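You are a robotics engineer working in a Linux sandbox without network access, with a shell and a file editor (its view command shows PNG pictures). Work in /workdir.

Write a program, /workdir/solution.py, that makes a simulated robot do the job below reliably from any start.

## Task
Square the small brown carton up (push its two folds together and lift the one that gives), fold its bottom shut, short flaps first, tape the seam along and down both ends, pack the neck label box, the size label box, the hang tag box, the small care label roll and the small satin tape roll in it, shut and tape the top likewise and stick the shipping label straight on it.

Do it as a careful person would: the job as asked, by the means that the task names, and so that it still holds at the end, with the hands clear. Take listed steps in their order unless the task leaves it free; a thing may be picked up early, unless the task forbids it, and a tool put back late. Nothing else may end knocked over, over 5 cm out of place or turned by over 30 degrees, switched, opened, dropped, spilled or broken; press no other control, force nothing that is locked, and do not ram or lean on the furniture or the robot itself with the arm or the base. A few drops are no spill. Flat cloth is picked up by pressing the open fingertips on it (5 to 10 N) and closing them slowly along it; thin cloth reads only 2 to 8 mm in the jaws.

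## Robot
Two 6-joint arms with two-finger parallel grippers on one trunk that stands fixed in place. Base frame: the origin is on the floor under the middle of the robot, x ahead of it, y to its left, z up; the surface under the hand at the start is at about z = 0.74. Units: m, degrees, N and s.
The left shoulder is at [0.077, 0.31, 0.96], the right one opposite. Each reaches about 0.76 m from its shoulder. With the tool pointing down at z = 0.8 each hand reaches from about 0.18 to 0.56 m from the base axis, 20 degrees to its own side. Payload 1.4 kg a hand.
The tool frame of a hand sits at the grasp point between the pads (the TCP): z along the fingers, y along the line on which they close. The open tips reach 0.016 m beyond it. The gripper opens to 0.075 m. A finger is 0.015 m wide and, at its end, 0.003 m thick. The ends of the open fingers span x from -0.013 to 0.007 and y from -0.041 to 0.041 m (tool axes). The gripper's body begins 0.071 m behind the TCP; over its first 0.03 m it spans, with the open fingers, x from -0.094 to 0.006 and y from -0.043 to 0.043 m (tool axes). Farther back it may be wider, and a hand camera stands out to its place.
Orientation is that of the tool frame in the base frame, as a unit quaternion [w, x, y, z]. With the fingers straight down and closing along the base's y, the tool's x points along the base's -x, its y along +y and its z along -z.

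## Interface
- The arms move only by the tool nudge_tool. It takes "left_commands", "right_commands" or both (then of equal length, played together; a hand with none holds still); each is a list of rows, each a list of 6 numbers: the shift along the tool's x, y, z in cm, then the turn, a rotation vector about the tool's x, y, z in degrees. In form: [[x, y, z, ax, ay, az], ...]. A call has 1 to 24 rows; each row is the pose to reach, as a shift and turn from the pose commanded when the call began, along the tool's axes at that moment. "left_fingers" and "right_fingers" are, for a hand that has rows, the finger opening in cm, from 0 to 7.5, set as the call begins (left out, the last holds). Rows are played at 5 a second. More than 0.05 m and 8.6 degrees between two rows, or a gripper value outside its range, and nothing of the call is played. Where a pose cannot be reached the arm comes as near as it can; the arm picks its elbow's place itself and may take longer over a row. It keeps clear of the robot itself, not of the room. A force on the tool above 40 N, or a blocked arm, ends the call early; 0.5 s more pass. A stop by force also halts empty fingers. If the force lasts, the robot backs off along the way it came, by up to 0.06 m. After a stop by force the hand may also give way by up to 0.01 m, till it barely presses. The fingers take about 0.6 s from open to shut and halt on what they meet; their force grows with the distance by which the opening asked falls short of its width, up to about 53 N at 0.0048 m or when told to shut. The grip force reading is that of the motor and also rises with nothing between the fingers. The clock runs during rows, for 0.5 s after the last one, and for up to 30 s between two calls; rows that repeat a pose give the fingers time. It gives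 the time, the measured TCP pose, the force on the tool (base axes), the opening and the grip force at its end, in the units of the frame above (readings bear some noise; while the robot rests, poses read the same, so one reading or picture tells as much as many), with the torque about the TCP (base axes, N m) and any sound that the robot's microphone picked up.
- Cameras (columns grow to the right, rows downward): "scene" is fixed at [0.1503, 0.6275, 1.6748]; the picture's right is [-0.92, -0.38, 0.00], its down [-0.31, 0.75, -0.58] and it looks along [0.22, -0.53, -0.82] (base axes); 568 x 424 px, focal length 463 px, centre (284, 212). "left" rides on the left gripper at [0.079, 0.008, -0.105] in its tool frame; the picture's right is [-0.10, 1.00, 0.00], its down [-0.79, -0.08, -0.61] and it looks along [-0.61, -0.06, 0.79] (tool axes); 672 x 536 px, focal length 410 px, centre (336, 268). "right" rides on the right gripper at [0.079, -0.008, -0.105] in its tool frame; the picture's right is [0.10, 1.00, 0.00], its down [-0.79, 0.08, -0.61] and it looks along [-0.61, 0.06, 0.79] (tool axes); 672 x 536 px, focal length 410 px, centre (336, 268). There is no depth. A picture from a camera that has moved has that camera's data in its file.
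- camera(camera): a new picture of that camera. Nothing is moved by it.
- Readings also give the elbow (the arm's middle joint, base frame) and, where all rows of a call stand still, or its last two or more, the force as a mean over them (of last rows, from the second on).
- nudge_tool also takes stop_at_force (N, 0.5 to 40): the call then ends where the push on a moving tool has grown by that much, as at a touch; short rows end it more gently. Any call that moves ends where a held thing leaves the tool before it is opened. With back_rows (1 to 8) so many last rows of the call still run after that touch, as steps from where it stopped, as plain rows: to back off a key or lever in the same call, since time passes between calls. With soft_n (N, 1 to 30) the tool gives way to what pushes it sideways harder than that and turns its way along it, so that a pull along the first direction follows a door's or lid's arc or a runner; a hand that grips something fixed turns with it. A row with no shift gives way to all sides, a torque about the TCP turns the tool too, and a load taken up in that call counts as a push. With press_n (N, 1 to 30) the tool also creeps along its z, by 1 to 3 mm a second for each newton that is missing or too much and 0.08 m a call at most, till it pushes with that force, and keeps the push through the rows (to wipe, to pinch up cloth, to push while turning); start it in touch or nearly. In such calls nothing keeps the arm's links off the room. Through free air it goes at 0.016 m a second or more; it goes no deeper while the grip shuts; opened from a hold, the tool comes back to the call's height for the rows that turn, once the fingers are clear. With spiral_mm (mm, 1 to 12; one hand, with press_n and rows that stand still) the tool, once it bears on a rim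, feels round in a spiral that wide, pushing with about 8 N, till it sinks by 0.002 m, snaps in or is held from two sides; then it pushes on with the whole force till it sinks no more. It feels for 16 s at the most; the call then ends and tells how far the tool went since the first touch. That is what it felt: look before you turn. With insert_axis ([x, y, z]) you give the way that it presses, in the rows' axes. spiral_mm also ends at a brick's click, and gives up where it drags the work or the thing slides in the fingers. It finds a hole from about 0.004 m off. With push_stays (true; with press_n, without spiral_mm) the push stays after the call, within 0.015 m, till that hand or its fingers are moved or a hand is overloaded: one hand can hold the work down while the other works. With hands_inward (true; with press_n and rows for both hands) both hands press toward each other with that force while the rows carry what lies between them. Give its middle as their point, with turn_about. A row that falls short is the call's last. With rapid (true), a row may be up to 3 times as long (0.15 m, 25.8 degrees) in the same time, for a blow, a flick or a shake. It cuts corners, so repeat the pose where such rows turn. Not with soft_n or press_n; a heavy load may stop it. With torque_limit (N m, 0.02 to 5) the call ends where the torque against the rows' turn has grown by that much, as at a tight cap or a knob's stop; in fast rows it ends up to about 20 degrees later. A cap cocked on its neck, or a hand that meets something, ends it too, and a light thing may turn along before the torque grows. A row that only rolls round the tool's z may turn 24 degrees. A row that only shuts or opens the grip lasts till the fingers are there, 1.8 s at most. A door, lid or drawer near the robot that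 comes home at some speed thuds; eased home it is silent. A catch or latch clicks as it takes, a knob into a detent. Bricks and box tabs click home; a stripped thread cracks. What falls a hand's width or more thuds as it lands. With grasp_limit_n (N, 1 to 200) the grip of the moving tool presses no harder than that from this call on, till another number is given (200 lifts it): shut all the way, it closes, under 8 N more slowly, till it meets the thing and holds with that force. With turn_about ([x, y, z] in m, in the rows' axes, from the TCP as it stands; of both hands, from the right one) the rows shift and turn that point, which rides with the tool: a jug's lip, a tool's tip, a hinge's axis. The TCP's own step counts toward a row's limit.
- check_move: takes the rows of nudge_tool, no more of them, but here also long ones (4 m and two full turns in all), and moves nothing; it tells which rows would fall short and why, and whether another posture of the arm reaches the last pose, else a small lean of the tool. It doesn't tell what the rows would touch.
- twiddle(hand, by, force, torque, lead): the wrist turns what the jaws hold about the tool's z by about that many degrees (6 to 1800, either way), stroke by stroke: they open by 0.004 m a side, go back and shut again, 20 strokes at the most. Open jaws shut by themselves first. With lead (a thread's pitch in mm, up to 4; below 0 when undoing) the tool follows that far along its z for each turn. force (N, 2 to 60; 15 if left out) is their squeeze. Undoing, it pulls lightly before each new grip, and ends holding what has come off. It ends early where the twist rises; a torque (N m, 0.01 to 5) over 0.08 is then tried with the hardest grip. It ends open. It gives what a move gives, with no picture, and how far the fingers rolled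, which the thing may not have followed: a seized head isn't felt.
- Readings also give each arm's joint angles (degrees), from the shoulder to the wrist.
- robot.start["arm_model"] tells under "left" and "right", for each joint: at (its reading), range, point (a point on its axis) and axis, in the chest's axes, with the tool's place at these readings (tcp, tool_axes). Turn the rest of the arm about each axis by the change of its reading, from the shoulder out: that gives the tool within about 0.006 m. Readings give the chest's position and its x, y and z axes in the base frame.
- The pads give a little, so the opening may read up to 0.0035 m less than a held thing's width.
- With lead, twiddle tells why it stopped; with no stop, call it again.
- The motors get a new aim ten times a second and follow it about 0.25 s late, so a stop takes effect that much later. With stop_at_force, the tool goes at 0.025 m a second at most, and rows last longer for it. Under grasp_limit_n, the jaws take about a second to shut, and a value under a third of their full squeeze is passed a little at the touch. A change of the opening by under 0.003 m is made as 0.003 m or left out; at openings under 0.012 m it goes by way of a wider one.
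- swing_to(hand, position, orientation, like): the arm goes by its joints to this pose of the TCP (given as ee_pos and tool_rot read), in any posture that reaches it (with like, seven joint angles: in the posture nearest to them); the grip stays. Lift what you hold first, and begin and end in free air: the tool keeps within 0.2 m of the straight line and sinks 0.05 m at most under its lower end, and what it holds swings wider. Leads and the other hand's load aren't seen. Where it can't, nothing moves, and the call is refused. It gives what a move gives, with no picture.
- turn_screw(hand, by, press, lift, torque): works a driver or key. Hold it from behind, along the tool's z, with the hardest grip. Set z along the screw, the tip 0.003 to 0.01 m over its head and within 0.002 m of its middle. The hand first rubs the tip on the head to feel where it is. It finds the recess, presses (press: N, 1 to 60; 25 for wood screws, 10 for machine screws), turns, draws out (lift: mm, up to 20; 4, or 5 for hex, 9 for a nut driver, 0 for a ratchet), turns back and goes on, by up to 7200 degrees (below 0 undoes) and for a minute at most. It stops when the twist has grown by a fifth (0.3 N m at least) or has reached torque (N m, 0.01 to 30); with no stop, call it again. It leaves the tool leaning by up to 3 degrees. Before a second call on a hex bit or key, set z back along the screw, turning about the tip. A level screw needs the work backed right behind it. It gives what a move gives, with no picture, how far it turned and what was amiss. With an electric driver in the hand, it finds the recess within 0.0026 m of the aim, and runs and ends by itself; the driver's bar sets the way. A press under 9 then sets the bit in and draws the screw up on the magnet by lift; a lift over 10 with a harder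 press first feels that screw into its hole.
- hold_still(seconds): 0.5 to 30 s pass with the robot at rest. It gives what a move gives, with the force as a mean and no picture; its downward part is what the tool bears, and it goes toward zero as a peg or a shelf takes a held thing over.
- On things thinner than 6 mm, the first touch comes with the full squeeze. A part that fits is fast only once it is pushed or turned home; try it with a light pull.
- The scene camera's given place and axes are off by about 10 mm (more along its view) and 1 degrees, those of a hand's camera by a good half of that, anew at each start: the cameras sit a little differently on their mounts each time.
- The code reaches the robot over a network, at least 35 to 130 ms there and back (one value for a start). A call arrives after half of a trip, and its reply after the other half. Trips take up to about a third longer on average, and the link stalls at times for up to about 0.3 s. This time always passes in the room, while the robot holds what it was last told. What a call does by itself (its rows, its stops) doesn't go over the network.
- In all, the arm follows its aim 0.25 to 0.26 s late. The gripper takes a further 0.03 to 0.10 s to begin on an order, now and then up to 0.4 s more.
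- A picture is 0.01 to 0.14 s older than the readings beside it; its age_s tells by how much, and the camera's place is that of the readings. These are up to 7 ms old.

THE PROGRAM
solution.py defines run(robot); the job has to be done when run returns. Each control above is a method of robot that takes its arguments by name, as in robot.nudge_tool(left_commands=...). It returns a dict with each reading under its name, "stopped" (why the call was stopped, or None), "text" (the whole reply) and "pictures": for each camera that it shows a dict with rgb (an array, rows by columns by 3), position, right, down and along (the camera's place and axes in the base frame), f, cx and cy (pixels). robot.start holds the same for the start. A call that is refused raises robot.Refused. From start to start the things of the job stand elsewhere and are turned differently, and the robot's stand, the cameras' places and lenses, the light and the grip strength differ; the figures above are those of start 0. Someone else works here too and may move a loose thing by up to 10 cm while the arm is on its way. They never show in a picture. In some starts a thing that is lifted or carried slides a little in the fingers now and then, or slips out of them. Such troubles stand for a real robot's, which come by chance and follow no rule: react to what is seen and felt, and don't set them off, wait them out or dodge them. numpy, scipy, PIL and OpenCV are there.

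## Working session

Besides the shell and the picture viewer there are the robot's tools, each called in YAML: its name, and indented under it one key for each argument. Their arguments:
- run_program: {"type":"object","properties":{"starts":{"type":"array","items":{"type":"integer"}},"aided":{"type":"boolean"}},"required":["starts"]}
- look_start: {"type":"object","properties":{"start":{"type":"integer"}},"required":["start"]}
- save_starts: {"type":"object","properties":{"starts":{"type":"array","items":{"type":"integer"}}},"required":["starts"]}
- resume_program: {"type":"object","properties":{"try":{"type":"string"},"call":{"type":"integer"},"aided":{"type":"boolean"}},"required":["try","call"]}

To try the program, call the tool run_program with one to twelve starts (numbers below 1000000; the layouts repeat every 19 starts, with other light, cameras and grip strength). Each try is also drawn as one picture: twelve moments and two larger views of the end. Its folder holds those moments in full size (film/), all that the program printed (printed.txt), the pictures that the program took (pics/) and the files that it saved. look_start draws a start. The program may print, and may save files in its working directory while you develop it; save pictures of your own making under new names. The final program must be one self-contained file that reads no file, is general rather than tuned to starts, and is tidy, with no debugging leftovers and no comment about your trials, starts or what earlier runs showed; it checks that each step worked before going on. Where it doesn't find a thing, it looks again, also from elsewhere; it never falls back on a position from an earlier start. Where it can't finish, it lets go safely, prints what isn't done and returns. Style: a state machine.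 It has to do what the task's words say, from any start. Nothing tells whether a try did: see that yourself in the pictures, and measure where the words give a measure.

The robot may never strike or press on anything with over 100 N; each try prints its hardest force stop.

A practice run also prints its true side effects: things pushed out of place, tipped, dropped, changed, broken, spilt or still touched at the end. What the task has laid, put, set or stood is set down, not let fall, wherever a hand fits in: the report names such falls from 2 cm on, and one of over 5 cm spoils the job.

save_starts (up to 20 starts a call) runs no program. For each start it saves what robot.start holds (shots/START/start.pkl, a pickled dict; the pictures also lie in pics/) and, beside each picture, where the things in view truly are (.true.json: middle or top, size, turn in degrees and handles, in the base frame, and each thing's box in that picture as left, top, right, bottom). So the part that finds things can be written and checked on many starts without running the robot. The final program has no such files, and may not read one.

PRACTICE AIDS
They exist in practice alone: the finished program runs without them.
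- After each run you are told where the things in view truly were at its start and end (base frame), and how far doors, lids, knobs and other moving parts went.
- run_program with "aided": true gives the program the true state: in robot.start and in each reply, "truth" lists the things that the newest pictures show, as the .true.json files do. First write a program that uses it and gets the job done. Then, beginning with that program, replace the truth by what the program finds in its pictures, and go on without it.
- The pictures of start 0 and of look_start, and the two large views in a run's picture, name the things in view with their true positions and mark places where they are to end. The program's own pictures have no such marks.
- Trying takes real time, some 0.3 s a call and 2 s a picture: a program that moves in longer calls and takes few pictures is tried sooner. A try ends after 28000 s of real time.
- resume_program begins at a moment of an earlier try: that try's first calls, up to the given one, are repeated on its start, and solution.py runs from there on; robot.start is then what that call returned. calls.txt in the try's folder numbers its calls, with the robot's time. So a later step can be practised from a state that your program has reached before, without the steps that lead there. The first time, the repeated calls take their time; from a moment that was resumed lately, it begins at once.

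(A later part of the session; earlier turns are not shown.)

```bash
cd /workdir && cat src/k_job.py
```

```text
# ------------------------------------------------------------------------------------------------ the job

def require(condition, trouble):
    if not condition:
        raise Setback(trouble)


def near(thing, other, distance, angle):
    return math.dist(thing.place[:2], other.place[:2]) < distance and abs(wrap(thing.yaw - other.yaw)) < angle


class Job:
    """The state machine. A state is a method that does one step and returns the next state."""
    SETBACKS, VISITS = 5, 30
    STEPS = ('carton squared up', 'bottom shut and taped', 'goods packed', 'top shut and taped', 'label stuck on',
             'tape gun put back')

    def __init__(self, robot):
        self.rig, self.scene = Rig(robot), Scene()
        self.eyes, self.layout = Eyes(self.rig, self.scene), None
        self.arms = self.left, self.right = self.rig.arms
        self.state, self.done = self.survey, set()
        self.setbacks, self.visits = collections.Counter(), collections.Counter()
        self.unpacked, self.gun_home, self.taken = [good.name for good in GOODS], None, {}

    def run(self):
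        while self.state:
            self.step()
        missing = [step for step in self.STEPS if step not in self.done]
        print('Not done: ' + '; '.join(missing) if missing else 'The job is done.')

    def step(self):
        name = self.state.__name__
        key = name, len(self.done), len(self.unpacked)
        self.visits[key] += 1
        try:
            require(self.visits[key] <= self.VISITS, 'no headway')
            self.state = self.state()
        except Setback as setback:
            print(f'{name}: {setback}')
            self.setbacks[key] += 1
            self.let_go()
            self.state = self.after_setback(name) if self.setbacks[key] <= self.SETBACKS else self.after_failure(name)

    def after_setback(self, name):
        """Most states look first and can simply be tried again; the others go by way of one that does."""
        detours = {self.review_tube: ('square_up', 'stand_up'), self.review_station: ('bring_to_station',),
                   self.review_flaps: ('fold_short_flaps', 'fold_far_flap', 'fold_near_flap', 'hold_down', 'start_tape',
                                       'run_tape', 'check_tape'),
                   self.review_turn: ('turn_over', 'pack'), self.check_label: ('stick_label',)}
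        return next((review for review, names in detours.items() if name in names), self.state)

    def after_failure(self, name):
        if name == 'withdraw':
            return None
        return self.return_gun if self.gun_home and name != 'return_gun' else self.withdraw

    @property
    def carton(self):
        return self.scene['carton']

    @property
    def station(self):
        return self.layout.bottom if self.carton.stance == 'inverted' else self.layout.top

    # Moves that several states use.

    def play(self, *motions, **options):
        self.rig.play(*motions, **options)

    def move(self, goals, grip=None, past=(), rest=0):
        self.rig.travel(goals, self.scene.boxes(*past), grip, rest=rest)

    def lift(self, *arms, height=0.04):
        """Takes the push off and draws the hands up, and back if they cannot go straight up."""
        def way_out(arm):
            T = arm.goal
            ends = [shifted(raised(T, height * up), -T[:3, 2] * height * (1 - up)) for up in (1, 0.5, 0)]
            return next((end for end in ends if arm.room(end) > 2), ends[-1])

        self.play(*(arm.to(way_out(arm), push=[ZERO]) for arm in arms))

    def approach(self, arm, thing, hover, opening):
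        """Hovers over a thing, and gives its place after a last look at it."""
        other = self.rig.other(arm)
        self.move({arm: hover} if other.push.any() else {arm: hover, other: other.rest}, opening, rest=2)
        glimpsed = self.eyes.glance(thing, arm)
        seen = glimpsed or self.eyes.look(thing, [arm])
        require(near(seen, thing, 0.03, 15), f'the {thing.name} is not where it was')
        if not glimpsed:
            self.move({arm: hover}, opening)
        return seen

    def grip(self, arm, thing, T, width, hard=False):
        """Shuts the fingers gently on a thing, and then perhaps hard."""
        self.play(arm.to(raised(T, 0.025), T))
        self.play(arm.stay(5, grip=0.0), grasp_limit_n=15)
        if hard:
            self.play(arm.stay(3, grip=0.0), grasp_limit_n=200)
        require(abs(arm.width - width) < 0.007, f'the fingers did not close on the {thing.name}')
        self.taken[arm] = thing, T

    def take_up(self, arm, held, load=None):
        """Lifts what the hand has gripped and makes sure that it has come along."""
        width, arm.held, arm.load = arm.width, held, load
        self.play(arm.to(raised(arm.goal, 0.05)))
        require(abs(arm.width - width) < 0.007, 'the thing slipped out')

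    def release(self, arm, opening):
        arm.load = None
        self.play(arm.stay(1))
        self.play(arm.stay(3, grip=min(opening, OPEN)), grasp_limit_n=200)
        arm.held = None
        self.taken.pop(arm, None)

    def put(self, arm, T, past=()):
        """Sets what the hand holds down on the table."""
        width = arm.width
        self.move({arm: raised(T, 0.05)}, past=past)
        require(abs(arm.width - width) < 0.007, 'the thing slipped out')
        self.play(arm.to(raised(T, 0.002), step=0.012))
        self.release(arm, width + 0.024)
        self.lift(arm, height=0.055)

    def put_back(self, arm):
        thing, T = self.taken[arm]
        self.put(arm, T, [thing])

    def let_go(self):
        """Puts back what the hands hold, notes where a thing that has slipped out fell, and draws the hands clear."""
        for arm in self.arms:
            with contextlib.suppress(Setback):
                if arm in self.taken and arm.width > 0.01:
                    self.put_back(arm)
            if arm in self.taken:
                thing, T = self.taken.pop(arm)
                under = arm.actual @ inverse(T) @ thing.frame
                self.scene.note(thing.placed((*under[:2, 3], azimuth(under[:3, 0]))))
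            arm.held = arm.load = None
        with contextlib.suppress(Setback):
            self.play(*(arm.stay(3, [ZERO], min(OPEN, arm.width + 0.015)) for arm in self.arms), grasp_limit_n=200)
        for arm in self.arms:
            with contextlib.suppress(Setback):
                for _ in range(4):
                    self.lift(arm)
                    if box_gaps(*arm.balls(arm.aim), self.scene.boxes() or FIXTURES).min() > 0.005:
                        break

    def pick(self, grasp):
        """Takes a good and gives the place that it had."""
        arm, good = grasp.arm, grasp.good
        hover = raised(grasp.pose(grasp.aligned(good)), HOVER)
        good = grasp.aligned(self.approach(arm, good, hover, grasp.opening))
        T = grasp.pose(good)
        self.grip(arm, good, T, good.size[1])
        self.take_up(arm, good.balls(T))
        return good

    def relocate(self, grasp, place):
        good = self.pick(grasp)
        self.put(grasp.arm, grasp.pose(place), [good])
        if not self.eyes.glance(self.scene.note(place), grasp.arm):
            self.eyes.look(place, [grasp.arm])

    # The states.

    def survey(self):
        for arm in self.arms:
            self.rig.synchronise(arm, 0.005)
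        self.eyes.survey()
        self.rig.table = self.scene['table']
        self.layout = Layout(self.rig, self.scene)
        return self.clear_space

    def clear_space(self):
        """Moves the goods out of the room that the carton and the hands need."""
        packing = replace(self.layout.spit, stance='upright')
        stowage = Stowage(self.layout, self.unpacked, packing, self.layout.keep_out(self.carton))
        for good in stowage.misplaced():
            if relocation := stowage.relocation(good):
                self.relocate(*relocation)
                return self.clear_space
            print(f'there is no better place for the {good.name} yet')
        return self.drag_blank

    def drag_blank(self):
        """Slides the flat carton to its station under the fingertips of both hands."""
        blank = self.eyes.look(self.carton, self.arms)
        if near(blank, self.layout.blank, 0.018, 6):
            return self.square_up
        route = [blank, *self.layout.route(blank)]
        ways = {arm: self.layout.dragging(arm, route) for arm in self.arms}
        self.move({arm: raised(way[0], 0.04) for arm, way in ways.items()}, 0.0)
        self.play(*(arm.to(way[0]) for arm, way in ways.items()))
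        self.play(*(arm.stay(2, -4 * EZ) for arm in self.arms))
        strides = {arm: np.diff(np.array(way)[:, :3, 3], axis=0) for arm, way in ways.items()}
        self.scene.note(route[-1])
        self.play(*(arm.along(way[1:], [2.8 * d / max(np.linalg.norm(d), 0.004) - 4 * EZ for d in strides[arm]])
                    for arm, way in ways.items()))
        self.lift(*self.arms)
        return self.drag_blank

    def square_up(self):
        """Pushes the two folds together and lifts the right one, well past square since the card springs back."""
        left, right = self.arms
        across = self.carton.toward(EY)
        tube = self.carton.placed(self.carton.place - 0.008 * across)
        guides = {left: fence_pose, right: arc_pose}
        beside = {left: shifted(fence_pose(tube, 2), 0.018 * across - 0.002 * EZ), right: arc_pose(tube, 2)}
        self.move({arm: raised(T, 0.04) for arm, T in beside.items()}, 0.0)
        self.play(*(arm.to(T, step=0.012, grip=GAUGE * (arm is right)) for arm, T in beside.items()))
        self.play(*(arm.stay(3, -3 * EZ) for arm in self.arms))
        floor = {arm: np.clip(arm.lag[2], -0.004, 0.004) for arm in self.arms}

        def swing(start, end, share=1.0):
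            walls = steps(start, end, 1.5 if max(start, end) < 15 else 3)
            self.play(*(arm.along([raised(guides[arm](tube, wall), floor[arm]) for wall in walls],
                                  [share * squeeze(arm, tube, wall) for wall in walls]) for arm in self.arms))

        def leave(start, end, share):
            swing(start, end, share)
            self.play(*(arm.to(shifted(arm.goal, 0.04 * EZ + 0.05 * arm.side * across), push=[ZERO])
                        for arm in self.arms))

        def slack():
            """How much nearer the hands are to each other than their aims, less what they bend under the push."""
            return (right.lag - left.lag) @ across - 0.0008 * right.push[:3] @ across

        self.scene.note(tube)
        self.play(left.to(raised(beside[left], floor[left] + 0.002), raised(fence_pose(tube, 2), floor[left]),
                          step=0.005, push=[ZERO, -1.5 * across]),
                  right.to(raised(arc_pose(tube, tube.wall), floor[right]), step=0.005))
        self.play(left.stay(3, -5 * across), right.stay(3, 5 * across - 2 * EZ))
        require(slack() < 0.028, 'the fingers missed a fold')
        self.play(*(arm.stay(6, squeeze(arm, tube, tube.wall)) for arm in self.arms))
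        seated, stages = slack(), np.maximum((0, 14, 40), tube.wall)
        for start, end in zip(stages, stages[1:]):
            swing(start, end)
            if not seated - 0.011 < slack() < 0.04:
                leave(end, tube.wall, 0.25)
                raise Setback('the fold did not give')
        self.scene.note(replace(tube, wall=SPRUNG))
        swing(stages[-1], OVERBEND)
        self.rig.wait(1)
        leave(OVERBEND, SPRUNG + 5, 0.0)
        return self.review_tube

    def review_tube(self):
        """Sees how far the tube has got: still flat, open, or standing."""
        lying = self.carton if self.carton.stance == 'lying' else replace(self.layout.blank, wall=SPRUNG)
        tube = self.eyes.look(self.carton, self.arms, [self.layout.stood, replace(lying, wall=8.0), lying], wall=12)
        if tube.stance != 'lying':
            return self.bring_to_station
        if tube.wall > 38:
            return self.stand_up
        if tube.wall < AJAR:
            self.scene.note(replace(tube, wall=2.0))
            return self.drag_blank
        return self.square_up

    def stand_up(self):
        """Pinches the upper bottom flap and swings the tube up to stand on its top flaps."""
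        right = self.right
        entry, swing = self.layout.righting(self.carton)
        self.move({self.left: self.left.rest, right: entry[0]}, 0.06)
        self.play(right.to(*entry[1:], step=0.02))
        self.play(right.along(padded(line(entry[-1], swing[0], 0.012), 6), grip=0.0))
        require(right.width > 0.001, 'the fingers missed the flap')
        self.scene.note(self.layout.stood)
        self.play(right.to(*swing[1:-1], step=0.018))
        self.play(right.to(swing[-1], step=0.01))
        self.play(right.stay(3, grip=0.04))
        self.play(right.to(shifted(swing[-1], EZ * 0.01 - swing[-1][:3, 2] * 0.04)))
        return self.review_tube

    def bring_to_station(self):
        """Carries the carton by its short flaps to where it is shut, and sets its corners square."""
        carton, station = self.carton, self.station
        if near(carton, station, 0.02, 6) and abs(carton.wall - 90) < 6:
            self.done.add('carton squared up')
            return self.park_gun
        lift, pull = (0.012, 2 * EZ) if carton.stance == 'upright' else (0.006, ZERO)
        self.move({arm: pinch_pose(arm, carton, HOVER) for arm in self.arms}, 0.04)
        self.play(*(arm.to(pinch_pose(arm, carton)) for arm in self.arms))
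        self.play(*(arm.stay(4, grip=0.0) for arm in self.arms))
        require(min(arm.width for arm in self.arms) > 0.001, 'the fingers missed a flap')
        self.play(*(arm.to(pinch_pose(arm, carton, lift), step=0.006, push=pull) for arm in self.arms))
        stops = [replace(station, wall=91.0)]
        if carton.wall < 80:
            stops.insert(0, sheared(self.layout.stood))
        for stop in stops:
            route = passing(self.carton, stop)
            self.scene.note(stop)
            self.play(*(arm.along([pinch_pose(arm, each, lift) for each in route]) for arm in self.arms))
            if stop is not stops[-1]:
                self.rig.wait(7)
        self.play(*(arm.to(pinch_pose(arm, self.carton), step=0.006, push=ZERO) for arm in self.arms))
        self.play(*(arm.stay(3, grip=0.04) for arm in self.arms))
        self.lift(*self.arms, height=HOVER)
        return self.review_station

    def review_station(self):
        self.eyes.look(self.carton, self.arms, wall=6)
        return self.bring_to_station

    def swing_gun(self, goal):
        """Moves the gun over the table by its handle, a step toward the goal; True if it is there already."""
        right = self.right
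        gun = self.eyes.look(self.scene['tape gun'], [right])
        if near(gun, goal, 0.025, 8):
            self.gun_home = self.gun_home or gun
            return True
        grip, place = self.layout.shunting(gun, goal)
        gun = self.approach(right, gun, raised(gun.frame @ grip, 0.06), 0.06)
< truncated lines 315-347 >
...    self.move({left: left.rest})
        carton, past_shut = self.carton, 112 if self.carton.stance == 'inverted' else 105
        if carton.right < 50:
            self.press(right, RIGHT_FOLD, self.begin_fold(right, RIGHT_FOLD), 60, past_shut)
            self.rig.wait(3)
            self.play(right.along([RIGHT_FOLD.pose(carton, angle) for angle in steps(past_shut, 40, 12)], [ZERO]))
            carton = self.eyes.look(replace(carton, right=64.0), [left], wall=3, right=8, far=5, near=3)
            require(carton.right > 50, 'the right flap sprang back')
        self.press(right, LEFT_FOLD, self.begin_fold(right, LEFT_FOLD), 60, 98)
        self.play(right.to(BRIDGE.pose(carton, 100), step=0.01, push=BRIDGE.push(carton, 100)))
        self.scene.note(replace(carton, right=92.0, left=92.0))
        return self.fold_far_flap

    def fold_far_flap(self):
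        """Folds the far flap over the short ones; the right hand leaves them and pins it."""
        left, right = self.left, self.right
        carton = self.eyes.look(self.carton, [left], far=4)
        start = self.begin_fold(left, FAR_FOLD)
        self.press(left, FAR_FOLD, start, max(start, 25), 50)
        if right.push.any():
            T = raised(right.goal, 0.06)
            self.play(right.to(T, shifted(T, carton.toward((-0.02, -0.04, 0.05))), step=0.02, push=[ZERO]))
        self.press(left, FAR_FOLD, 50, 70, 93)
        self.scene.note(replace(carton, far=90.0, right=90.0, left=90.0))
        self.move({right: raised(pin_pose(carton), 0.025)}, 0.0)
        self.play(right.to(pin_pose(carton), step=0.008))
        self.play(right.stay(2, -8 * EZ))
        self.lift(left)
        return self.fold_near_flap

    def fold_near_flap(self):
        """Folds the near flap and keeps both shut with the left hand, across the seam."""
        left, right = self.left, self.right
        carton = self.eyes.look(self.carton, [left], far=8)
        require(carton.far > SHUT, 'the far flap sprang up')
        self.press(left, NEAR_FOLD, self.begin_fold(left, NEAR_FOLD), 46, 90)
        self.play(left.stay(3, -13 * EZ), right.to(raised(right.goal, 0.04), push=[ZERO]))
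        carton = self.eyes.look(carton.shut(), [right], near=8, far=8)
        require(min(carton.near, carton.far) > SHUT, 'the long flaps sprang up')
        self.scene.note(carton.shut())
        return self.start_tape

    def review_flaps(self):
        """Sees which flaps are still open after a setback."""
        carton = self.carton
        stages = (0, 0, 0, 0), (0, 64, 0, 0), (0, 64, 0, 60), (0, 85, 50, 85), (50, 85, 50, 85), (90, 90, 90, 90)
        states = [replace(carton, **dict(zip(FLAPS, stage))) for stage in stages]
        carton = self.eyes.look(carton, self.arms, states, near=12, far=12)
        if not self.swing_gun(self.layout.parked):
            return self.review_flaps
        if not self.layout.workable(carton):
            if max(carton.right, carton.left) < 25:
                return self.bring_to_station
            carton = self.slide(carton.placed(self.station.place))
        if min(carton.near, carton.far) > SHUT:
            self.scene.note(carton.shut())
            return self.hold_down
        return self.fold_far_flap if carton.far > 25 else self.fold_short_flaps

    def hold_down(self):
        """Lays the left hand across flaps that have stayed shut, as it lies after folding them."""
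        T = NEAR_FOLD.pose(self.carton, 90)
        self.move({self.left: raised(T, 0.025)}, 0.0)
        self.play(self.left.to(T, step=0.008))
        self.play(self.left.stay(3, -13 * EZ))
        return self.start_tape

    def start_tape(self):
        """Takes the gun and gets the tape to catch on the right end; else lays the gun down to begin anew."""
        right, carton = self.right, self.carton
        if not self.swing_gun(self.layout.parked):
            return self.start_tape
        gun = self.scene['tape gun']
        gun = self.approach(right, gun, raised(gun.frame @ TAPING_GRIP, 0.06), 0.05)
        self.grip(right, gun, gun.frame @ TAPING_GRIP, HANDLE, hard=True)
        gripped = self.rig.photograph(right)
        self.take_up(right, GUN_BALLS, GUN_LOAD)
        self.move({right: taping_pose(carton, *TAPE_START[0, :3])}, past=[gun])
        if gun_shift(gripped, self.rig.photograph(right)) > 28:
            print('the tape gun has slid in the fingers')
        elif any(self.catch_tape(attempt) for attempt in range(3)):
            return self.run_tape
        else:
            print('the tape has not caught')
        self.put_back(right)
        require(near(self.eyes.look(carton, [right]), carton, 0.012, 3), 'the carton has shifted')
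        return self.start_tape

    def catch_tape(self, attempt):
        """Rolls a little on the right end, higher and harder each time; backs off unless the tape is then heard."""
        higher = vec(0, 0.005, 0, 0, 0) * attempt
        start, catch = TAPE_START + higher, TAPE_CATCH * (1, 1, 1, 1 + 0.15 * attempt, 1) + higher
        self.rig.sounds.clear()
        self.roll([*start, catch[0]], 0.012)
        self.roll(catch, 0.003)
        if 'rip' not in self.rig.sounds:
            self.roll([catch[-1], *start[1::-1]], 0.012)
            return False
        return True

    def roll(self, way, step):
        self.play(rolling(self.right, self.carton, way, step))
        require(np.linalg.norm(self.right.lag) < 0.026, 'the tape gun has snagged')

    def run_tape(self):
        """Rolls the strip up the right end, along the seam and down the left end."""
        left, gun = self.left, self.scene['tape gun']
        for part in (TAPE_RISE[:3], TAPE_RISE[2:]):
            self.roll(part, 0.012)
        self.lift(left, height=0.02)
        anchor = self.layout.anchor(self.carton)
        self.move({left: raised(anchor, 0.02)}, 0.0, [gun])
        self.play(left.to(anchor, step=0.008))
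        self.play(left.stay(2, ANCHOR_PUSH))
        for part in (TAPE_FALL[:4], TAPE_FALL[3:8], TAPE_FALL[7:]):
            self.roll(part, 0.007)
        unbroken = 'snap' not in self.rig.sounds
        for part in (TAPE_CUT[:2], TAPE_CUT[1:]):
            self.roll(part, 0.007)
        self.lift(left, height=0.02)
        self.move({left: left.rest}, past=[gun])
        require(unbroken, 'the tape broke on the way')
        return self.lay_gun_down

    def lay_gun_down(self):
        if self.right in self.taken:
            self.put_back(self.right)
        return self.check_tape if self.swing_gun(self.layout.parked) else self.lay_gun_down

    def seam_taped(self, carton, arm):
        """Whether the half of the seam on the arm's side is taped; None if it cannot be seen."""
        ends = sorted((0, arm.side * LENGTH / 2))
        seam = lattice([block((-0.008, ends[0], LID), (0.008, ends[1], LID), carton.frame)], 0.008)
        return self.eyes.taped(seam, carton.toward(EX * 0.048), EZ, 0.08, arm)

    def end_taped(self, carton, arm):
        end = arm.side * (LENGTH / 2 + CARD)
        tail = lattice([block((-0.008, end, LID - 0.034), (0.008, end, LID - 0.014), carton.frame)], 0.005)
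        return self.eyes.taped(tail, carton.toward(EX * 0.048), carton.toward(EY * arm.side), 0.04, arm)

    def check_tape(self):
        carton = self.eyes.look(self.carton, self.arms)
        for arm, taped in itertools.product(self.arms, (self.seam_taped, self.end_taped)):
            require(taped(carton, arm) is not False, f'tape is missing toward the {arm.name} end')
        self.done.add('bottom shut and taped' if carton.stance == 'inverted' else 'top shut and taped')
        return self.turn_over if carton.stance == 'inverted' else self.stick_label

    def slide(self, station):
        """Slides and turns the shut carton between both hands."""
        carton = self.carton
        force = 2.5 if carton.stance == 'inverted' else 4.0
        route = passing(carton, station, turn=4.5)

        def squeeze(arm, each):
            return each.toward(unit(EX - EY)) * force * arm.side

        self.move({arm: cage_pose(arm, carton, 0.015, 0.04) for arm in self.arms}, 0.05)
        self.play(*(arm.to(cage_pose(arm, carton, 0.015), cage_pose(arm, carton), step=0.012) for arm in self.arms))
        self.play(*(arm.stay(2, squeeze(arm, carton)) for arm in self.arms))
        self.scene.note(station)
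        self.play(*(arm.along([cage_pose(arm, each) for each in route], [squeeze(arm, each) for each in route])
                    for arm in self.arms))
        self.play(*(arm.to(cage_pose(arm, station, 0.015), cage_pose(arm, station, 0.015, 0.04), push=[ZERO])
                    for arm in self.arms))
        return self.eyes.look(station, self.arms)

    def turn_over(self):
        """Lifts the carton between both hands, rolls it half a turn and sets it on its taped bottom."""
        carton = self.carton
        if not near(carton, self.layout.spit, 0.02, 8):
            self.slide(carton.placed(self.layout.spit.place))
            return self.turn_over

        def through(stages, **options):
            ways = {arm: [spit_pose(arm, carton, *stage) for stage in stages] for arm in self.arms}
            self.play(*(arm.along(way, **options) for arm, way in ways.items()))

        self.move({arm: spit_pose(arm, carton, SPIT_GRIP, 0, 0.02) for arm in self.arms}, 0.0)
        through([(SPIT_GRIP, 0, out) for out in steps(0.02, 0, 0.007)])
        self.play(*(arm.stay(3, carton.toward(-13 * EY * arm.side)) for arm in self.arms))
        through([(height, 0) for height in steps(SPIT_GRIP, SPIT_CLEAR, 0.012)])
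        self.scene.note(carton.turned_over())
        through([(SPIT_CLEAR, roll) for roll in steps(0, SPIT_ROLL, 6.9)])
        through([(height, SPIT_ROLL) for height in steps(SPIT_CLEAR, SPIT_DOWN, 0.01)])
        through([(SPIT_DOWN + 0.005, SPIT_ROLL - 5, out) for out in steps(0, 0.025, 0.01)], push=[ZERO])
        return self.review_turn

    def review_turn(self):
        """Sees where the carton stands, and by the tape on its top whether it is still bottom up."""
        carton = self.eyes.look(self.carton, self.arms)
        if len(self.unpacked) == len(GOODS):
            upright = carton.stance == 'upright'
            inverted = carton.turned_over() if upright else carton
            if all(self.seam_taped(inverted, arm) is upright for arm in self.arms):
                self.scene.note(carton.turned_over())
        return self.pack if self.carton.stance == 'upright' else self.turn_over

    def pack(self):
        """Packs the next good; one that stands awkwardly is first put down somewhere handier."""
        if not self.unpacked:
            self.done.add('goods packed')
            return self.bring_to_station
        left, carton, good = self.left, self.carton, self.scene[self.unpacked[0]]
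        stowage = Stowage(self.layout, self.unpacked, carton)
        grade, grasp = stowage.fetching(good, self.scene.boxes(good))
        if grade != stowage.DIRECT:
            relocation = stowage.relocation(good)
            require(relocation, f'the {good.name} is out of reach')
            self.relocate(*relocation)
            return self.pack
        good = self.pick(grasp)
        berthed = BERTHS[good.name].holding(good, carton)
        T, opening = grasp.pose(berthed), good.size[1] + 0.012
        way = threaded(left, shifted(T, carton.toward((0, 0.006, 0.006))), opening, left.held, carton)
        self.move({left: way[-1]}, past=[good])
        require(abs(left.width - good.size[1]) < 0.007, 'the thing slipped out')
        self.play(left.along(way[::-1] + [raised(T, 0.003), T]))
        for aside in (0.008, 0.014):
            if left.lag[2] > 0.011:
                beside = shifted(T, carton.toward(EY * aside))
                self.play(left.to(raised(T, 0.03), raised(beside, 0.03), raised(beside, 0.003), T, step=0.012))
        require(left.lag[2] < 0.011 and np.linalg.norm(left.lag) < 0.02, f'the {good.name} did not go in')
        require(abs(left.width - good.size[1]) < 0.007, 'the thing slipped out')
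        self.release(left, opening)
        del self.scene[self.unpacked.pop(0)]
        self.play(left.along(way))
        return self.review_turn

    def stick_label(self):
        """Peels the label off its feeder, lays its free end on the far flap, lets go and presses it down."""
        left, right, carton = self.left, self.right, self.carton
        station, hold = self.layout.labelling(carton)
        if station is not carton:
            self.slide(station)
            return self.stick_label
        self.move({left: left.rest})
        label = self.eyes.look(self.scene['shipping label'], [right])
        (before, pinch, *way_off), (above, laid, *way_out) = hold.peeling(label), hold.laying(carton)
        self.move({right: before}, 0.03)
        for back in (0.0, 0.004, 0.008):
            self.play(right.to(shifted(pinch, label.toward(-EX * back)), step=0.01))
            self.play(right.stay(4, grip=0.0))
            if right.width < 0.0015:
                break
            self.play(right.stay(3, grip=0.03))
        else:
            self.play(right.to(before, step=0.01))
            raise Setback('the fingers shut on the feeder')
        self.play(right.to(*way_off, step=0.01))
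        right.held = hold.balls()
        self.move({right: above, left: raised(dab_pose(carton, 0.06), 0.06)}, 0.0, [label])
        self.play(right.to(laid, step=0.01))
        self.dab(0.035)
        self.release(right, 0.015)
        self.play(right.to(*way_out, step=0.01))
        self.scene.note(stuck_label(carton))
        self.move({right: right.rest})
        for along, across in ((0, 0), (-0.036, 0.018), (-0.036, -0.018), (0.036, -0.018), (0.036, 0.018)):
            self.dab(along, across)
        self.lift(left)
        return self.check_label

    def dab(self, along, across=0.0):
        T = dab_pose(self.carton, along, across)
        self.play(self.left.to(raised(self.left.goal, 0.012), raised(T, 0.012), T, push=[ZERO]))
        self.play(self.left.stay(2, -5 * EZ))

    def check_label(self):
        """The label is on the carton, or else still on its feeder."""
        meant = self.scene.note(stuck_label(self.eyes.look(self.carton, [self.left])))
        label = self.eyes.sight(meant, [self.left])
        if not label:
            label = self.eyes.sight(Label(*self.scene['label feeder'].place), [self.right])
            require(label, 'the label is neither on the carton nor on its feeder')
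            return self.stick_label
        if near(label, meant, 0.03, 10):
            self.done.add('label stuck on')
        else:
            print('the label has stuck askew')
        return self.return_gun

    def return_gun(self):
        if not self.swing_gun(self.gun_home):
            return self.return_gun
        self.done.add('tape gun put back')
        return self.withdraw

    def withdraw(self):
        self.move({arm: arm.rest for arm in self.arms})


def run(robot):
    Job(robot).run()
```

```bash
cd /workdir && sed -n 305,352p src/k_job.py && cat src/i_handling.py
```

```text
    def swing_gun(self, goal):
        """Moves the gun over the table by its handle, a step toward the goal; True if it is there already."""
        right = self.right
        gun = self.eyes.look(self.scene['tape gun'], [right])
        if near(gun, goal, 0.025, 8):
            self.gun_home = self.gun_home or gun
            return True
        grip, place = self.layout.shunting(gun, goal)
        gun = self.approach(right, gun, raised(gun.frame @ grip, 0.06), 0.06)
        start, end, lean = gun.frame @ grip, place.frame @ grip, abs(grip[2, 1])
        square = lean < 0.1
        self.grip(right, gun, start, HANDLE + 0.012 * lean, square)
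        self.gun_home = self.gun_home or gun
        self.play(right.to(raised(start, 0.02 * square), raised(end, 0.02 * square), end, step=0.012))
        self.release(right, 0.06)
        self.scene.note(place)
        self.lift(right, height=0.06)
        return False

    def park_gun(self):
        return self.fold_short_flaps if self.swing_gun(self.layout.parked) else self.park_gun

    def begin_fold(self, arm, fold):
        """Brings the slant of the fingers up to a flap from its outside; gives the flap's angle."""
        angle = min(getattr(self.carton, fold.flap), 40)
        T = fold.pose(self.carton, angle)
        outside = shifted(T, self.carton.toward(FLAPS[fold.flap] * 0.016))
        self.move({arm: raised(outside, 0.018)}, 0.0)
        self.play(arm.to(raised(outside, 0.006), raised(T, 0.006), T, step=0.009, push=[ZERO]))
        return angle

    def press(self, arm, fold, *angles):
        for start, end in zip(angles, angles[1:]):
            if end > start:
                self.play(fold.press(arm, self.carton, start, end))
                shortfall = arm.lag @ self.carton.toward(fold.normal(end))
                require(-0.035 < shortfall < 0.008, f'the {fold.flap} flap did not fold')

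    def fold_short_flaps(self):
        """Creases the right flap well past shut, then folds the left one and holds both down with one hand."""
        left, right = self.left, self.right
        self.move({left: left.rest})
        carton, past_shut = self.carton, 112 if self.carton.stance == 'inverted' else 105
        if carton.right < 50:
            self.press(right, RIGHT_FOLD, self.begin_fold(right, RIGHT_FOLD), 60, past_shut)
            self.rig.wait(3)
            self.play(right.along([RIGHT_FOLD.pose(carton, angle) for angle in steps(past_shut, 40, 12)], [ZERO]))
# ------------------------------------------------------------------------------ how the hands take the carton

DRAG_SPOTS = {'left': [(x, y) for y in (0.06, 0.0) for x in (-0.03, -0.08, 0.03, 0.09)],
              'right': [(x, y) for y in (-0.19, -0.14) for x in (0.0, -0.06, 0.05, 0.1)]}
AJAR, OVERBEND, SPRUNG, HANGING, SHUT = 6, 110, 55, 44, 64
GAUGE = 0.014


def drag_poses(arm, blanks, spot, turn):
    """The fingertips on one spot of the flat carton, as it passes through these places."""
    points = [blank.over(*spot, 0.009) for blank in blanks]
    return [tip_at(down(arm.bearing(point) + turn, 14 * cos(turn), -14 * sin(turn)), point) for point in points]


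def fence_pose(tube, wall):
    """The left fingertips against the left fold of the lying tube; the hand leans off the rising wall."""
    lean = np.interp(wall, (20, 60, 100), (-24, -30, -52))
    return tip_at(down(tube.yaw, 0, lean), tube.over(0, LENGTH / 2 + 0.003, 0.003))


def arc_pose(tube, wall):
    """The right hand at the right fold, which rises on an arc.

    A flat carton gives only to a push at the very height of its crease. The leading fingertip is there
    when the other finger stands on the table. A tube that is a little open takes the side of the finger.
    """
    rise = CARD + WIDTH * sin(wall)
    lean, low = (24, 0) if tube.wall < AJAR else (np.interp(wall, (7, 30, 130), (-8, 0, 30)), min(rise, 0.012))
    R = down(tube.yaw, 0, lean)
    return tip_at(R, tube.over(0, -LENGTH / 2 - WIDTH * cos(wall), rise - low) - R @ EY * (GAUGE / 2 + 0.003))


def squeeze(arm, tube, wall):
    """The push along the line between the two folds that bends the creases at this angle of the walls."""
    force = np.interp(wall, (7, 14, 25, 35, 50, 70, 100), (21, 16, 11, 8, 5.5, 4, 3))
    if arm.side > 0:
        return tube.toward(-EY) * force * cos(0.4 * wall) - EZ * min(wall / 30, 1.5)
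    return tube.toward((0, cos(0.4 * wall), -sin(0.4 * wall))) * force


def righting_poses(tube, stood, slant):
    """The way in to the upper bottom flap of the lying tube, and the swing that stands it up."""
    def hand(pitch, yaw, point):
        return tip_at(rot_z(yaw) @ rot(EY, pitch) @ rot_z(slant) @ axes(EX, -EY), point)

    start = tube.over(-0.097, -WIDTH * cos(tube.wall), 1.5 * CARD + WIDTH * sin(tube.wall))
    end = stood.at(*stood.across / 2)
    entry = [hand(35, tube.yaw, start + tube.toward(d)) for d in ((-0.06, 0, 0.04), (-0.035, -0.01, 0), ZERO)]
    swing = [hand(35, tube.yaw, start + EZ * 0.045)]
    for pitch, height in ((42, 0.24), (60, 0.275), (80, 0.265), (93, 0.245), (93, 0.222)):
        share = np.interp(pitch, (35, 80), (0, 1))
        x, y, _ = start + (end - start) * share
        swing.append(hand(pitch, tube.yaw + (stood.yaw - tube.yaw) * share, vec(x, y, TABLE + height)))
    return entry, swing


def pinch_pose(arm, carton, lift=0.0):
    """The fingers about the standing short flap on the arm's side."""
    point = carton.at(0, arm.side * (LENGTH + CARD) / 2, SHORT_HINGE + FLAP - 0.028 + lift)
    return tip_at(down(carton.yaw + carton.wall - 90, 35), point)


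def passing(start, end, step=0.015, turn=4.0):
    """The states through which a carton passes, the last one included."""
    def state(carton):
        return vec(carton.x, carton.y, carton.yaw, carton.yaw + carton.wall)

    return [replace(end.placed(values), wall=values[3] - values[2])
            for values in steps(state(start), state(end), vec(step, step, turn, turn))]


def sheared(stood):
    """The standing tube pushed past square, to the stop of its folds, so that it then stays square."""
    return replace(stood, x=stood.x + 0.027, y=stood.y + 0.01, yaw=stood.yaw - 33, wall=138.0)


@dataclass(frozen=True)
class Fold:
    """Folds a flap by pressing the slanted edge of the shut fingers down on its free edge.

    The push is nearly vertical, so it pins the carton rather than shoving it. Lean, pitch and force are
    given at the flap angles KNOTS; bias is the share of the force that goes along the flap's edge, and
    overlap is how far the fingertips lie in from that edge in the end.
    """
    flap: str
    along: float
    leans: tuple
    pitches: tuple
    forces: tuple
    bias: float = 0.0
    overlap: float = 0.021
    KNOTS, TILTS = (0, 17, 45, 58, 80, 92), (16, 18, 18, 16, 6, 0)

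    @property
    def short(self):
        return self.flap in ('left', 'right')

    def normal(self, angle):
        return FLAPS[self.flap] * cos(angle) + EZ * sin(angle)

    def point(self, angle, out):
        """A point on the outside of the flap, that far from its hinge."""
        o = FLAPS[self.flap]
        span, hinge, way = (LENGTH, SHORT_HINGE, EX) if self.short else (WIDTH, LONG_HINGE, EY)
        return (o * (span + CARD) / 2 + EZ * hinge + way * self.along
                + self.normal(angle + 90) * out + self.normal(angle) * 0.002)

    def pose(self, carton, angle):
        o = FLAPS[self.flap]
        lean, pitch = (np.interp(angle, self.KNOTS, values) for values in (self.leans, self.pitches))
        R = rot(-EY if self.short else -EX, pitch) @ axes(o * sin(lean) - EZ * cos(lean), o)
        lower = -np.sign(R[2, 1]) * min(1, pitch / 10)
        slant = vec(-0.677, 0.13 * lower, -0.736)
        rise, run = R @ slant @ EZ, -R @ slant @ o
        overlap = np.interp(angle, (45, 75), (0.021, self.overlap))
        flush, out = 90 - azimuth((run, rise)), FLAP - overlap * math.hypot(run, rise)
        touch = self.point(min(angle, flush), FLAP) + self.point(max(angle, flush), out) - self.point(flush, out)
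        return carton.frame @ pose(R, touch - R @ (vec(-0.003, 0.003 * lower, 0.017) + overlap * slant))

    def push(self, carton, angle):
        tilt, force = (np.interp(angle, self.KNOTS, values) for values in (self.TILTS, self.forces))
        way = -FLAPS[self.flap] * sin(tilt) - EZ * cos(tilt) + (EX if self.short else EY) * self.bias
        return carton.toward(way) * force

    def press(self, arm, carton, start, end):
        angles = steps(start, end, 6.5)
        return arm.along([self.pose(carton, a) for a in angles], [self.push(carton, a) for a in angles])


RIGHT_FOLD = Fold('right', -0.01, (26,) * 6, (24, 22, 18.5, 17, 14.5, 12.5), (2.5, 6.5, 4.8, 4, 3.5, 3.5), -0.12)
LEFT_FOLD = Fold('left', -0.023, (30, 30, 30, 30, 34, 37), (18, 15, 9.5, 7, 3, 3), (2.5, 6.5, 4.8, 4, 6, 6), 0, 0.015)
BRIDGE = Fold('left', -0.017, (31,) * 6, (6,) * 6, (3.5,) * 6, 0, 0.015)
FAR_FOLD = Fold('far', 0.084, (13, 13, 10, 5, -3, -5), (47, 48, 55, 60, 61, 60), (3, 9.5, 6.8, 6, 6.2, 7))
NEAR_FOLD = Fold('near', 0.055, (21, 21, 21, 22, 31, 35.5), (25, 25, 21, 18, 12, 12), (3, 10, 6.8, 6.6, 7.4, 8.4))


def pin_pose(carton):
    """The right fingertips on the far flap, to keep it shut while the near one is folded."""
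    return tip_at(down(carton.yaw, 38, 30), carton.at(0.035, -0.085, LID))


def cage_pose(arm, carton, out=0.0, up=0.0):
    """The half open fingers about a corner of the shut carton; the two hands take opposite corners."""
    pitch, inset = (22, 0.013) if arm.side > 0 else (31, 0.011)
    corner = vec(-WIDTH / 2 - CARD, LENGTH / 2 + CARD, 0) + unit(EX - EY) * (inset - out)
    point = carton.at(*corner * arm.side + EZ * (LID - 0.019 + up))
    return tip_at(rot(rot_z(arm.bearing(point)) @ -EY, pitch) @ down(carton.yaw - 45), point)


SPIT_GRIP, SPIT_CLEAR, SPIT_DOWN, SPIT_ROLL = 0.105, 0.15, 0.074, 165


def spit_pose(arm, carton, height, roll, out=0.0):
    """The shut fingertips on an end wall, by which the hands roll the carton over as on a spit."""
    z = -arm.side * EY * cos(15) + (EX * sin(55) - EZ * cos(55)) * sin(15)
    R = rot_z(carton.yaw) @ axes(z, rot(EY, roll - 60) @ -EZ)
    return tip_at(R, carton.over(0, arm.side * (LENGTH / 2 + CARD + out), height))


# ------------------------------------------------------------------- how they take the gun, goods and label

def gun_grip(along, yaw, pitch, lean=0):
    """The fingers about the gun's handle, in the gun's frame; they may lean about the handle to reach farther."""
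    return pose(rot(EX, lean) @ down(yaw, pitch), (along, -0.019, abs(lean) / 3750 - 0.003))


HOVER = 0.045
TURNING_GRIP, TAPING_GRIP = gun_grip(-0.085, 0, 12), raised(gun_grip(-0.037, 180, 0), -0.002)
GUN_GRIPS = [gun_grip(along, yaw, pitch, lean) for lean in (0, 12, -12, 24, -24, 36, -36)
             for pitch in (12, 28, -8, 44, 58) for along in (-0.085, -0.05, -0.135) for yaw in (0, 180)]
ROLLER = vec(0.1415, -0.0505, 0)
GUN_LOAD, GUN_SAG, HANDLE = (0.45, vec(0.062, -0.01, 0)), vec(0.002, 0.002, 0.007), 0.022
GUN_BALLS = np.array([(*apply(inverse(TAPING_GRIP), ball[:3]), ball[3]) for ball in (
    *((0.038 + 0.03 * cos(a), 0.008 + 0.03 * sin(a), 0, 0.03) for a in range(0, 360, 60)),
    *((*ROLLER[:2], z, 0.014) for z in (-0.015, 0.015)), (0.12, -0.03, 0, 0.028),
    *((x, -0.019, 0, 0.02) for x in (-0.14, -0.11, -0.08, -0.05)))])

# The roller's way: its place along the seam and over the top, the gun's lean, and the push along and up.
TAPE_START = np.array([(-0.16, 0, -10, 0, 0), (-0.14, -0.04, -10, 0, 0), (-0.1255, -0.04, -10, 1, 0.5)])
TAPE_CATCH = np.array([(-0.1255, -0.04, -10, 5, 0.5), (-0.1255, -0.028, -10, 5, 1)])
TAPE_RISE = np.array([TAPE_CATCH[-1], (-0.1255, -0.004, -8, 3.5, 0), (-0.1255, 0.016, -5, 0, 0),
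                      (-0.106, 0.02, 0, 0, 0), (-0.104, 0.012, 0, 0, -5), (-0.03, 0.012, 5, 1, -5)])
TAPE_FALL = np.array([TAPE_RISE[-1], (0.025, 0.012, 20, 0, -5), (0.07, 0.012, 59, 0, -5), (0.1, 0.012, 59, 0, -5),
                      (0.112, 0.012, 59, 0, -3), (0.13, 0.004, 59, 0, 0), (0.13, -0.012, 59, 0, 0),
                      (0.1255, -0.012, 59, -5.4, -1.2), (0.1255, -0.033, 59, -5.4, -0.9)])
TAPE_CUT = np.array([TAPE_FALL[-1], (0.1255, -0.046, 59, -5.4, -0.7), (0.1255, -0.046, 59, 0, 0),
                     (0.14, -0.046, 59, 0, 0)])


def taping_pose(carton, along, over, lean):
    R = np.column_stack([(0, -sin(lean), -cos(lean)), (0, -cos(lean), sin(lean)), -EX])
    return shifted(carton.frame @ pose(R, vec(0, along, LID + over) - R @ ROLLER) @ TAPING_GRIP, GUN_SAG)


def rolling(arm, carton, way, step):
    rows = [row for a, b in zip(way, way[1:]) for row in steps(a, b, vec(step, step, 5, 9, 9))]
    poses = [taping_pose(carton, *row[:3]) for row in rows]
    forces = [carton.toward((0, *row[3:])) for row in rows]
    lever = apply(inverse(TAPING_GRIP), ROLLER)
    return arm.along(poses, [np.r_[force, np.cross(T[:3, :3] @ lever, force)] for T, force in zip(poses, forces)])


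ANCHOR_PUSH = -16 * EZ


def anchor_poses(carton):
    """Ways for the left hand to pin the carton beside the seam while the gun rolls down the left end."""
    return [tip_at(down(carton.yaw + yaw, pitch) @ rot_z(roll), carton.at(0.06, 0.091, LID))
            for yaw in (-112, -120, -104, -127) for pitch in (57, 64, 50) for roll in (-30, -15, -45, 0)]


@dataclass(frozen=True)
class Grasp:
    """A hand about a good, across its width; the fingers point along its x, that far beyond its middle.

    A hand that comes askew turns the good into line as it shuts.
    """
    arm: Arm
    good: Good
    pitch: float
    offset: float = 0.0
    skew: float = 0.0

    @property
    def opening(self):
        return OPEN if self.skew else min(OPEN, self.good.size[1] + 0.022)

    def aligned(self, good):
        x, y, _ = good.over(self.offset, 0, 0) - rot_z(good.yaw + self.skew) @ EX * self.offset
        return good.placed((x, y, good.yaw + self.skew))

    def pose(self, good):
        point = good.at(self.offset + 0.007 * math.tan(rad(max(self.pitch, 0))), 0, good.size[2] - 0.016)
        return tip_at(down(good.yaw, self.pitch), point)

    def reach(self, good=None):
        T = self.pose(good or self.aligned(self.good))
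        return Reach(self.arm, [T, raised(T, 0.03)], self.opening, gap=0.006)


@dataclass(frozen=True)
class Berth:
    """A good's place on the carton's middle line: how far right of its middle and how far above its floor."""
    along: float
    layer: float
    pitch: float
    offset: float

    def holding(self, good, carton):
        x, y, z = carton.over(0, -self.along, 2 * CARD + 0.0005 + self.layer)
        return replace(good, x=x, y=y, yaw=carton.yaw - 90, base=z)


BERTHS = {'neck label box': Berth(0.065, 0, 46, 0.01), 'size label box': Berth(0.073, 0.034, 46, 0.002),
          'hang tag box': Berth(-0.047, 0, -3, 0.034), 'care label roll': Berth(-0.008, 0.036, 1, 0),
          'satin tape roll': Berth(-0.07, 0.036, -7, 0)}


def threaded(arm, start, width, held, carton):
    """Poses from inside the carton up past its standing flaps, each as clear of them as reach allows."""
    changes = np.array(list(itertools.product(np.linspace(-1, 1, 5), (-1, 0, 1), np.linspace(-1, 1, 5), (-1, 0, 1))))
    ahead, aside, boxes, poses = carton.toward(EY), carton.toward(EX), carton.boxes()[:8], [start]
    shifts = changes[:, :2] @ (0.01 * ahead, 0.004 * aside) + EZ * 0.018
    turns = turned(changes[:, 2:] @ (5 * aside, 2 * ahead))
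    while poses[-1][2, 3] < TABLE + 0.235:
        R, p = turns @ poses[-1][:3, :3], poses[-1][:3, 3] + shifts
        Q, room = arm.solve(R, p)
        gaps = box_gaps(*arm.balls(Q, width, held), boxes).min(1)
        merit = (np.minimum(gaps, 0.016) / 0.003 + np.minimum(room, 12) / 2
                 + np.minimum(arm.solve(R, p + EZ * 0.04)[1], 12) / 8 - 0.1 * (changes ** 2).sum(1))
        poses.append(pose(R[np.argmax(merit)], p[np.argmax(merit)]))
    return poses


LABEL_FREE, LABEL_ACROSS = 0.083, 0.038


@dataclass(frozen=True)
class LabelHold:
    """The right hand pinching the label's end, turned by slant in its plane, with the camera to one side.

    The label slopes down from the fingers, by one angle as it is peeled off and by another as it is laid.
    """
    slant: float
    side: int
    peel: float
    lay: float

    def pose(self, yaw, slope, point):
        return tip_at(rot_z(yaw) @ rot(EY, slope) @ rot_z(self.slant) @ axes(EX, EY * self.side), point)

    def peeling(self, label):
        """The way in to the overhanging end of the label, and the way off the feeder with it."""
        T = self.pose(label.yaw, self.peel, label.at(0.05 - LABEL_FREE, 0, 0))
        return [shifted(T, EZ * up - T[:3, 2] * back) for back, up in ((0.035, 0), (0, 0), (0.02, 0.02), (0.03, 0.07))]

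    def laying(self, carton):
        """The way down till the free end lies on the far flap, and the way out once the fingers are open."""
        point = carton.at(LABEL_ACROSS, 0.05 - LABEL_FREE * cos(self.lay), LID + LABEL_FREE * sin(self.lay))
        T, back = self.pose(carton.yaw + 90, self.lay, point), rot_z(carton.yaw + self.slant / 2) @ -EY
        return [shifted(T, EZ * up + back * out) for out, up in ((0, 0.04), (0, -0.008), (0.038, 0), (0.06, 0.04))]

    def balls(self):
        T = inverse(self.pose(0, 0, ZERO))
        return np.array([(*apply(T, vec(x, y, 0)), 0.015) for x in (0.025, 0.05, 0.075) for y in (-0.022, 0.022)])


def stuck_label(carton):
    x, y, z = carton.at(LABEL_ACROSS, 0, LID)
    return Label(x, y, carton.yaw + 90, z)


def dab_pose(carton, along, across=0.0):
    return tip_at(down(carton.yaw - 90, 40), carton.at(LABEL_ACROSS + across, along, LID))
```

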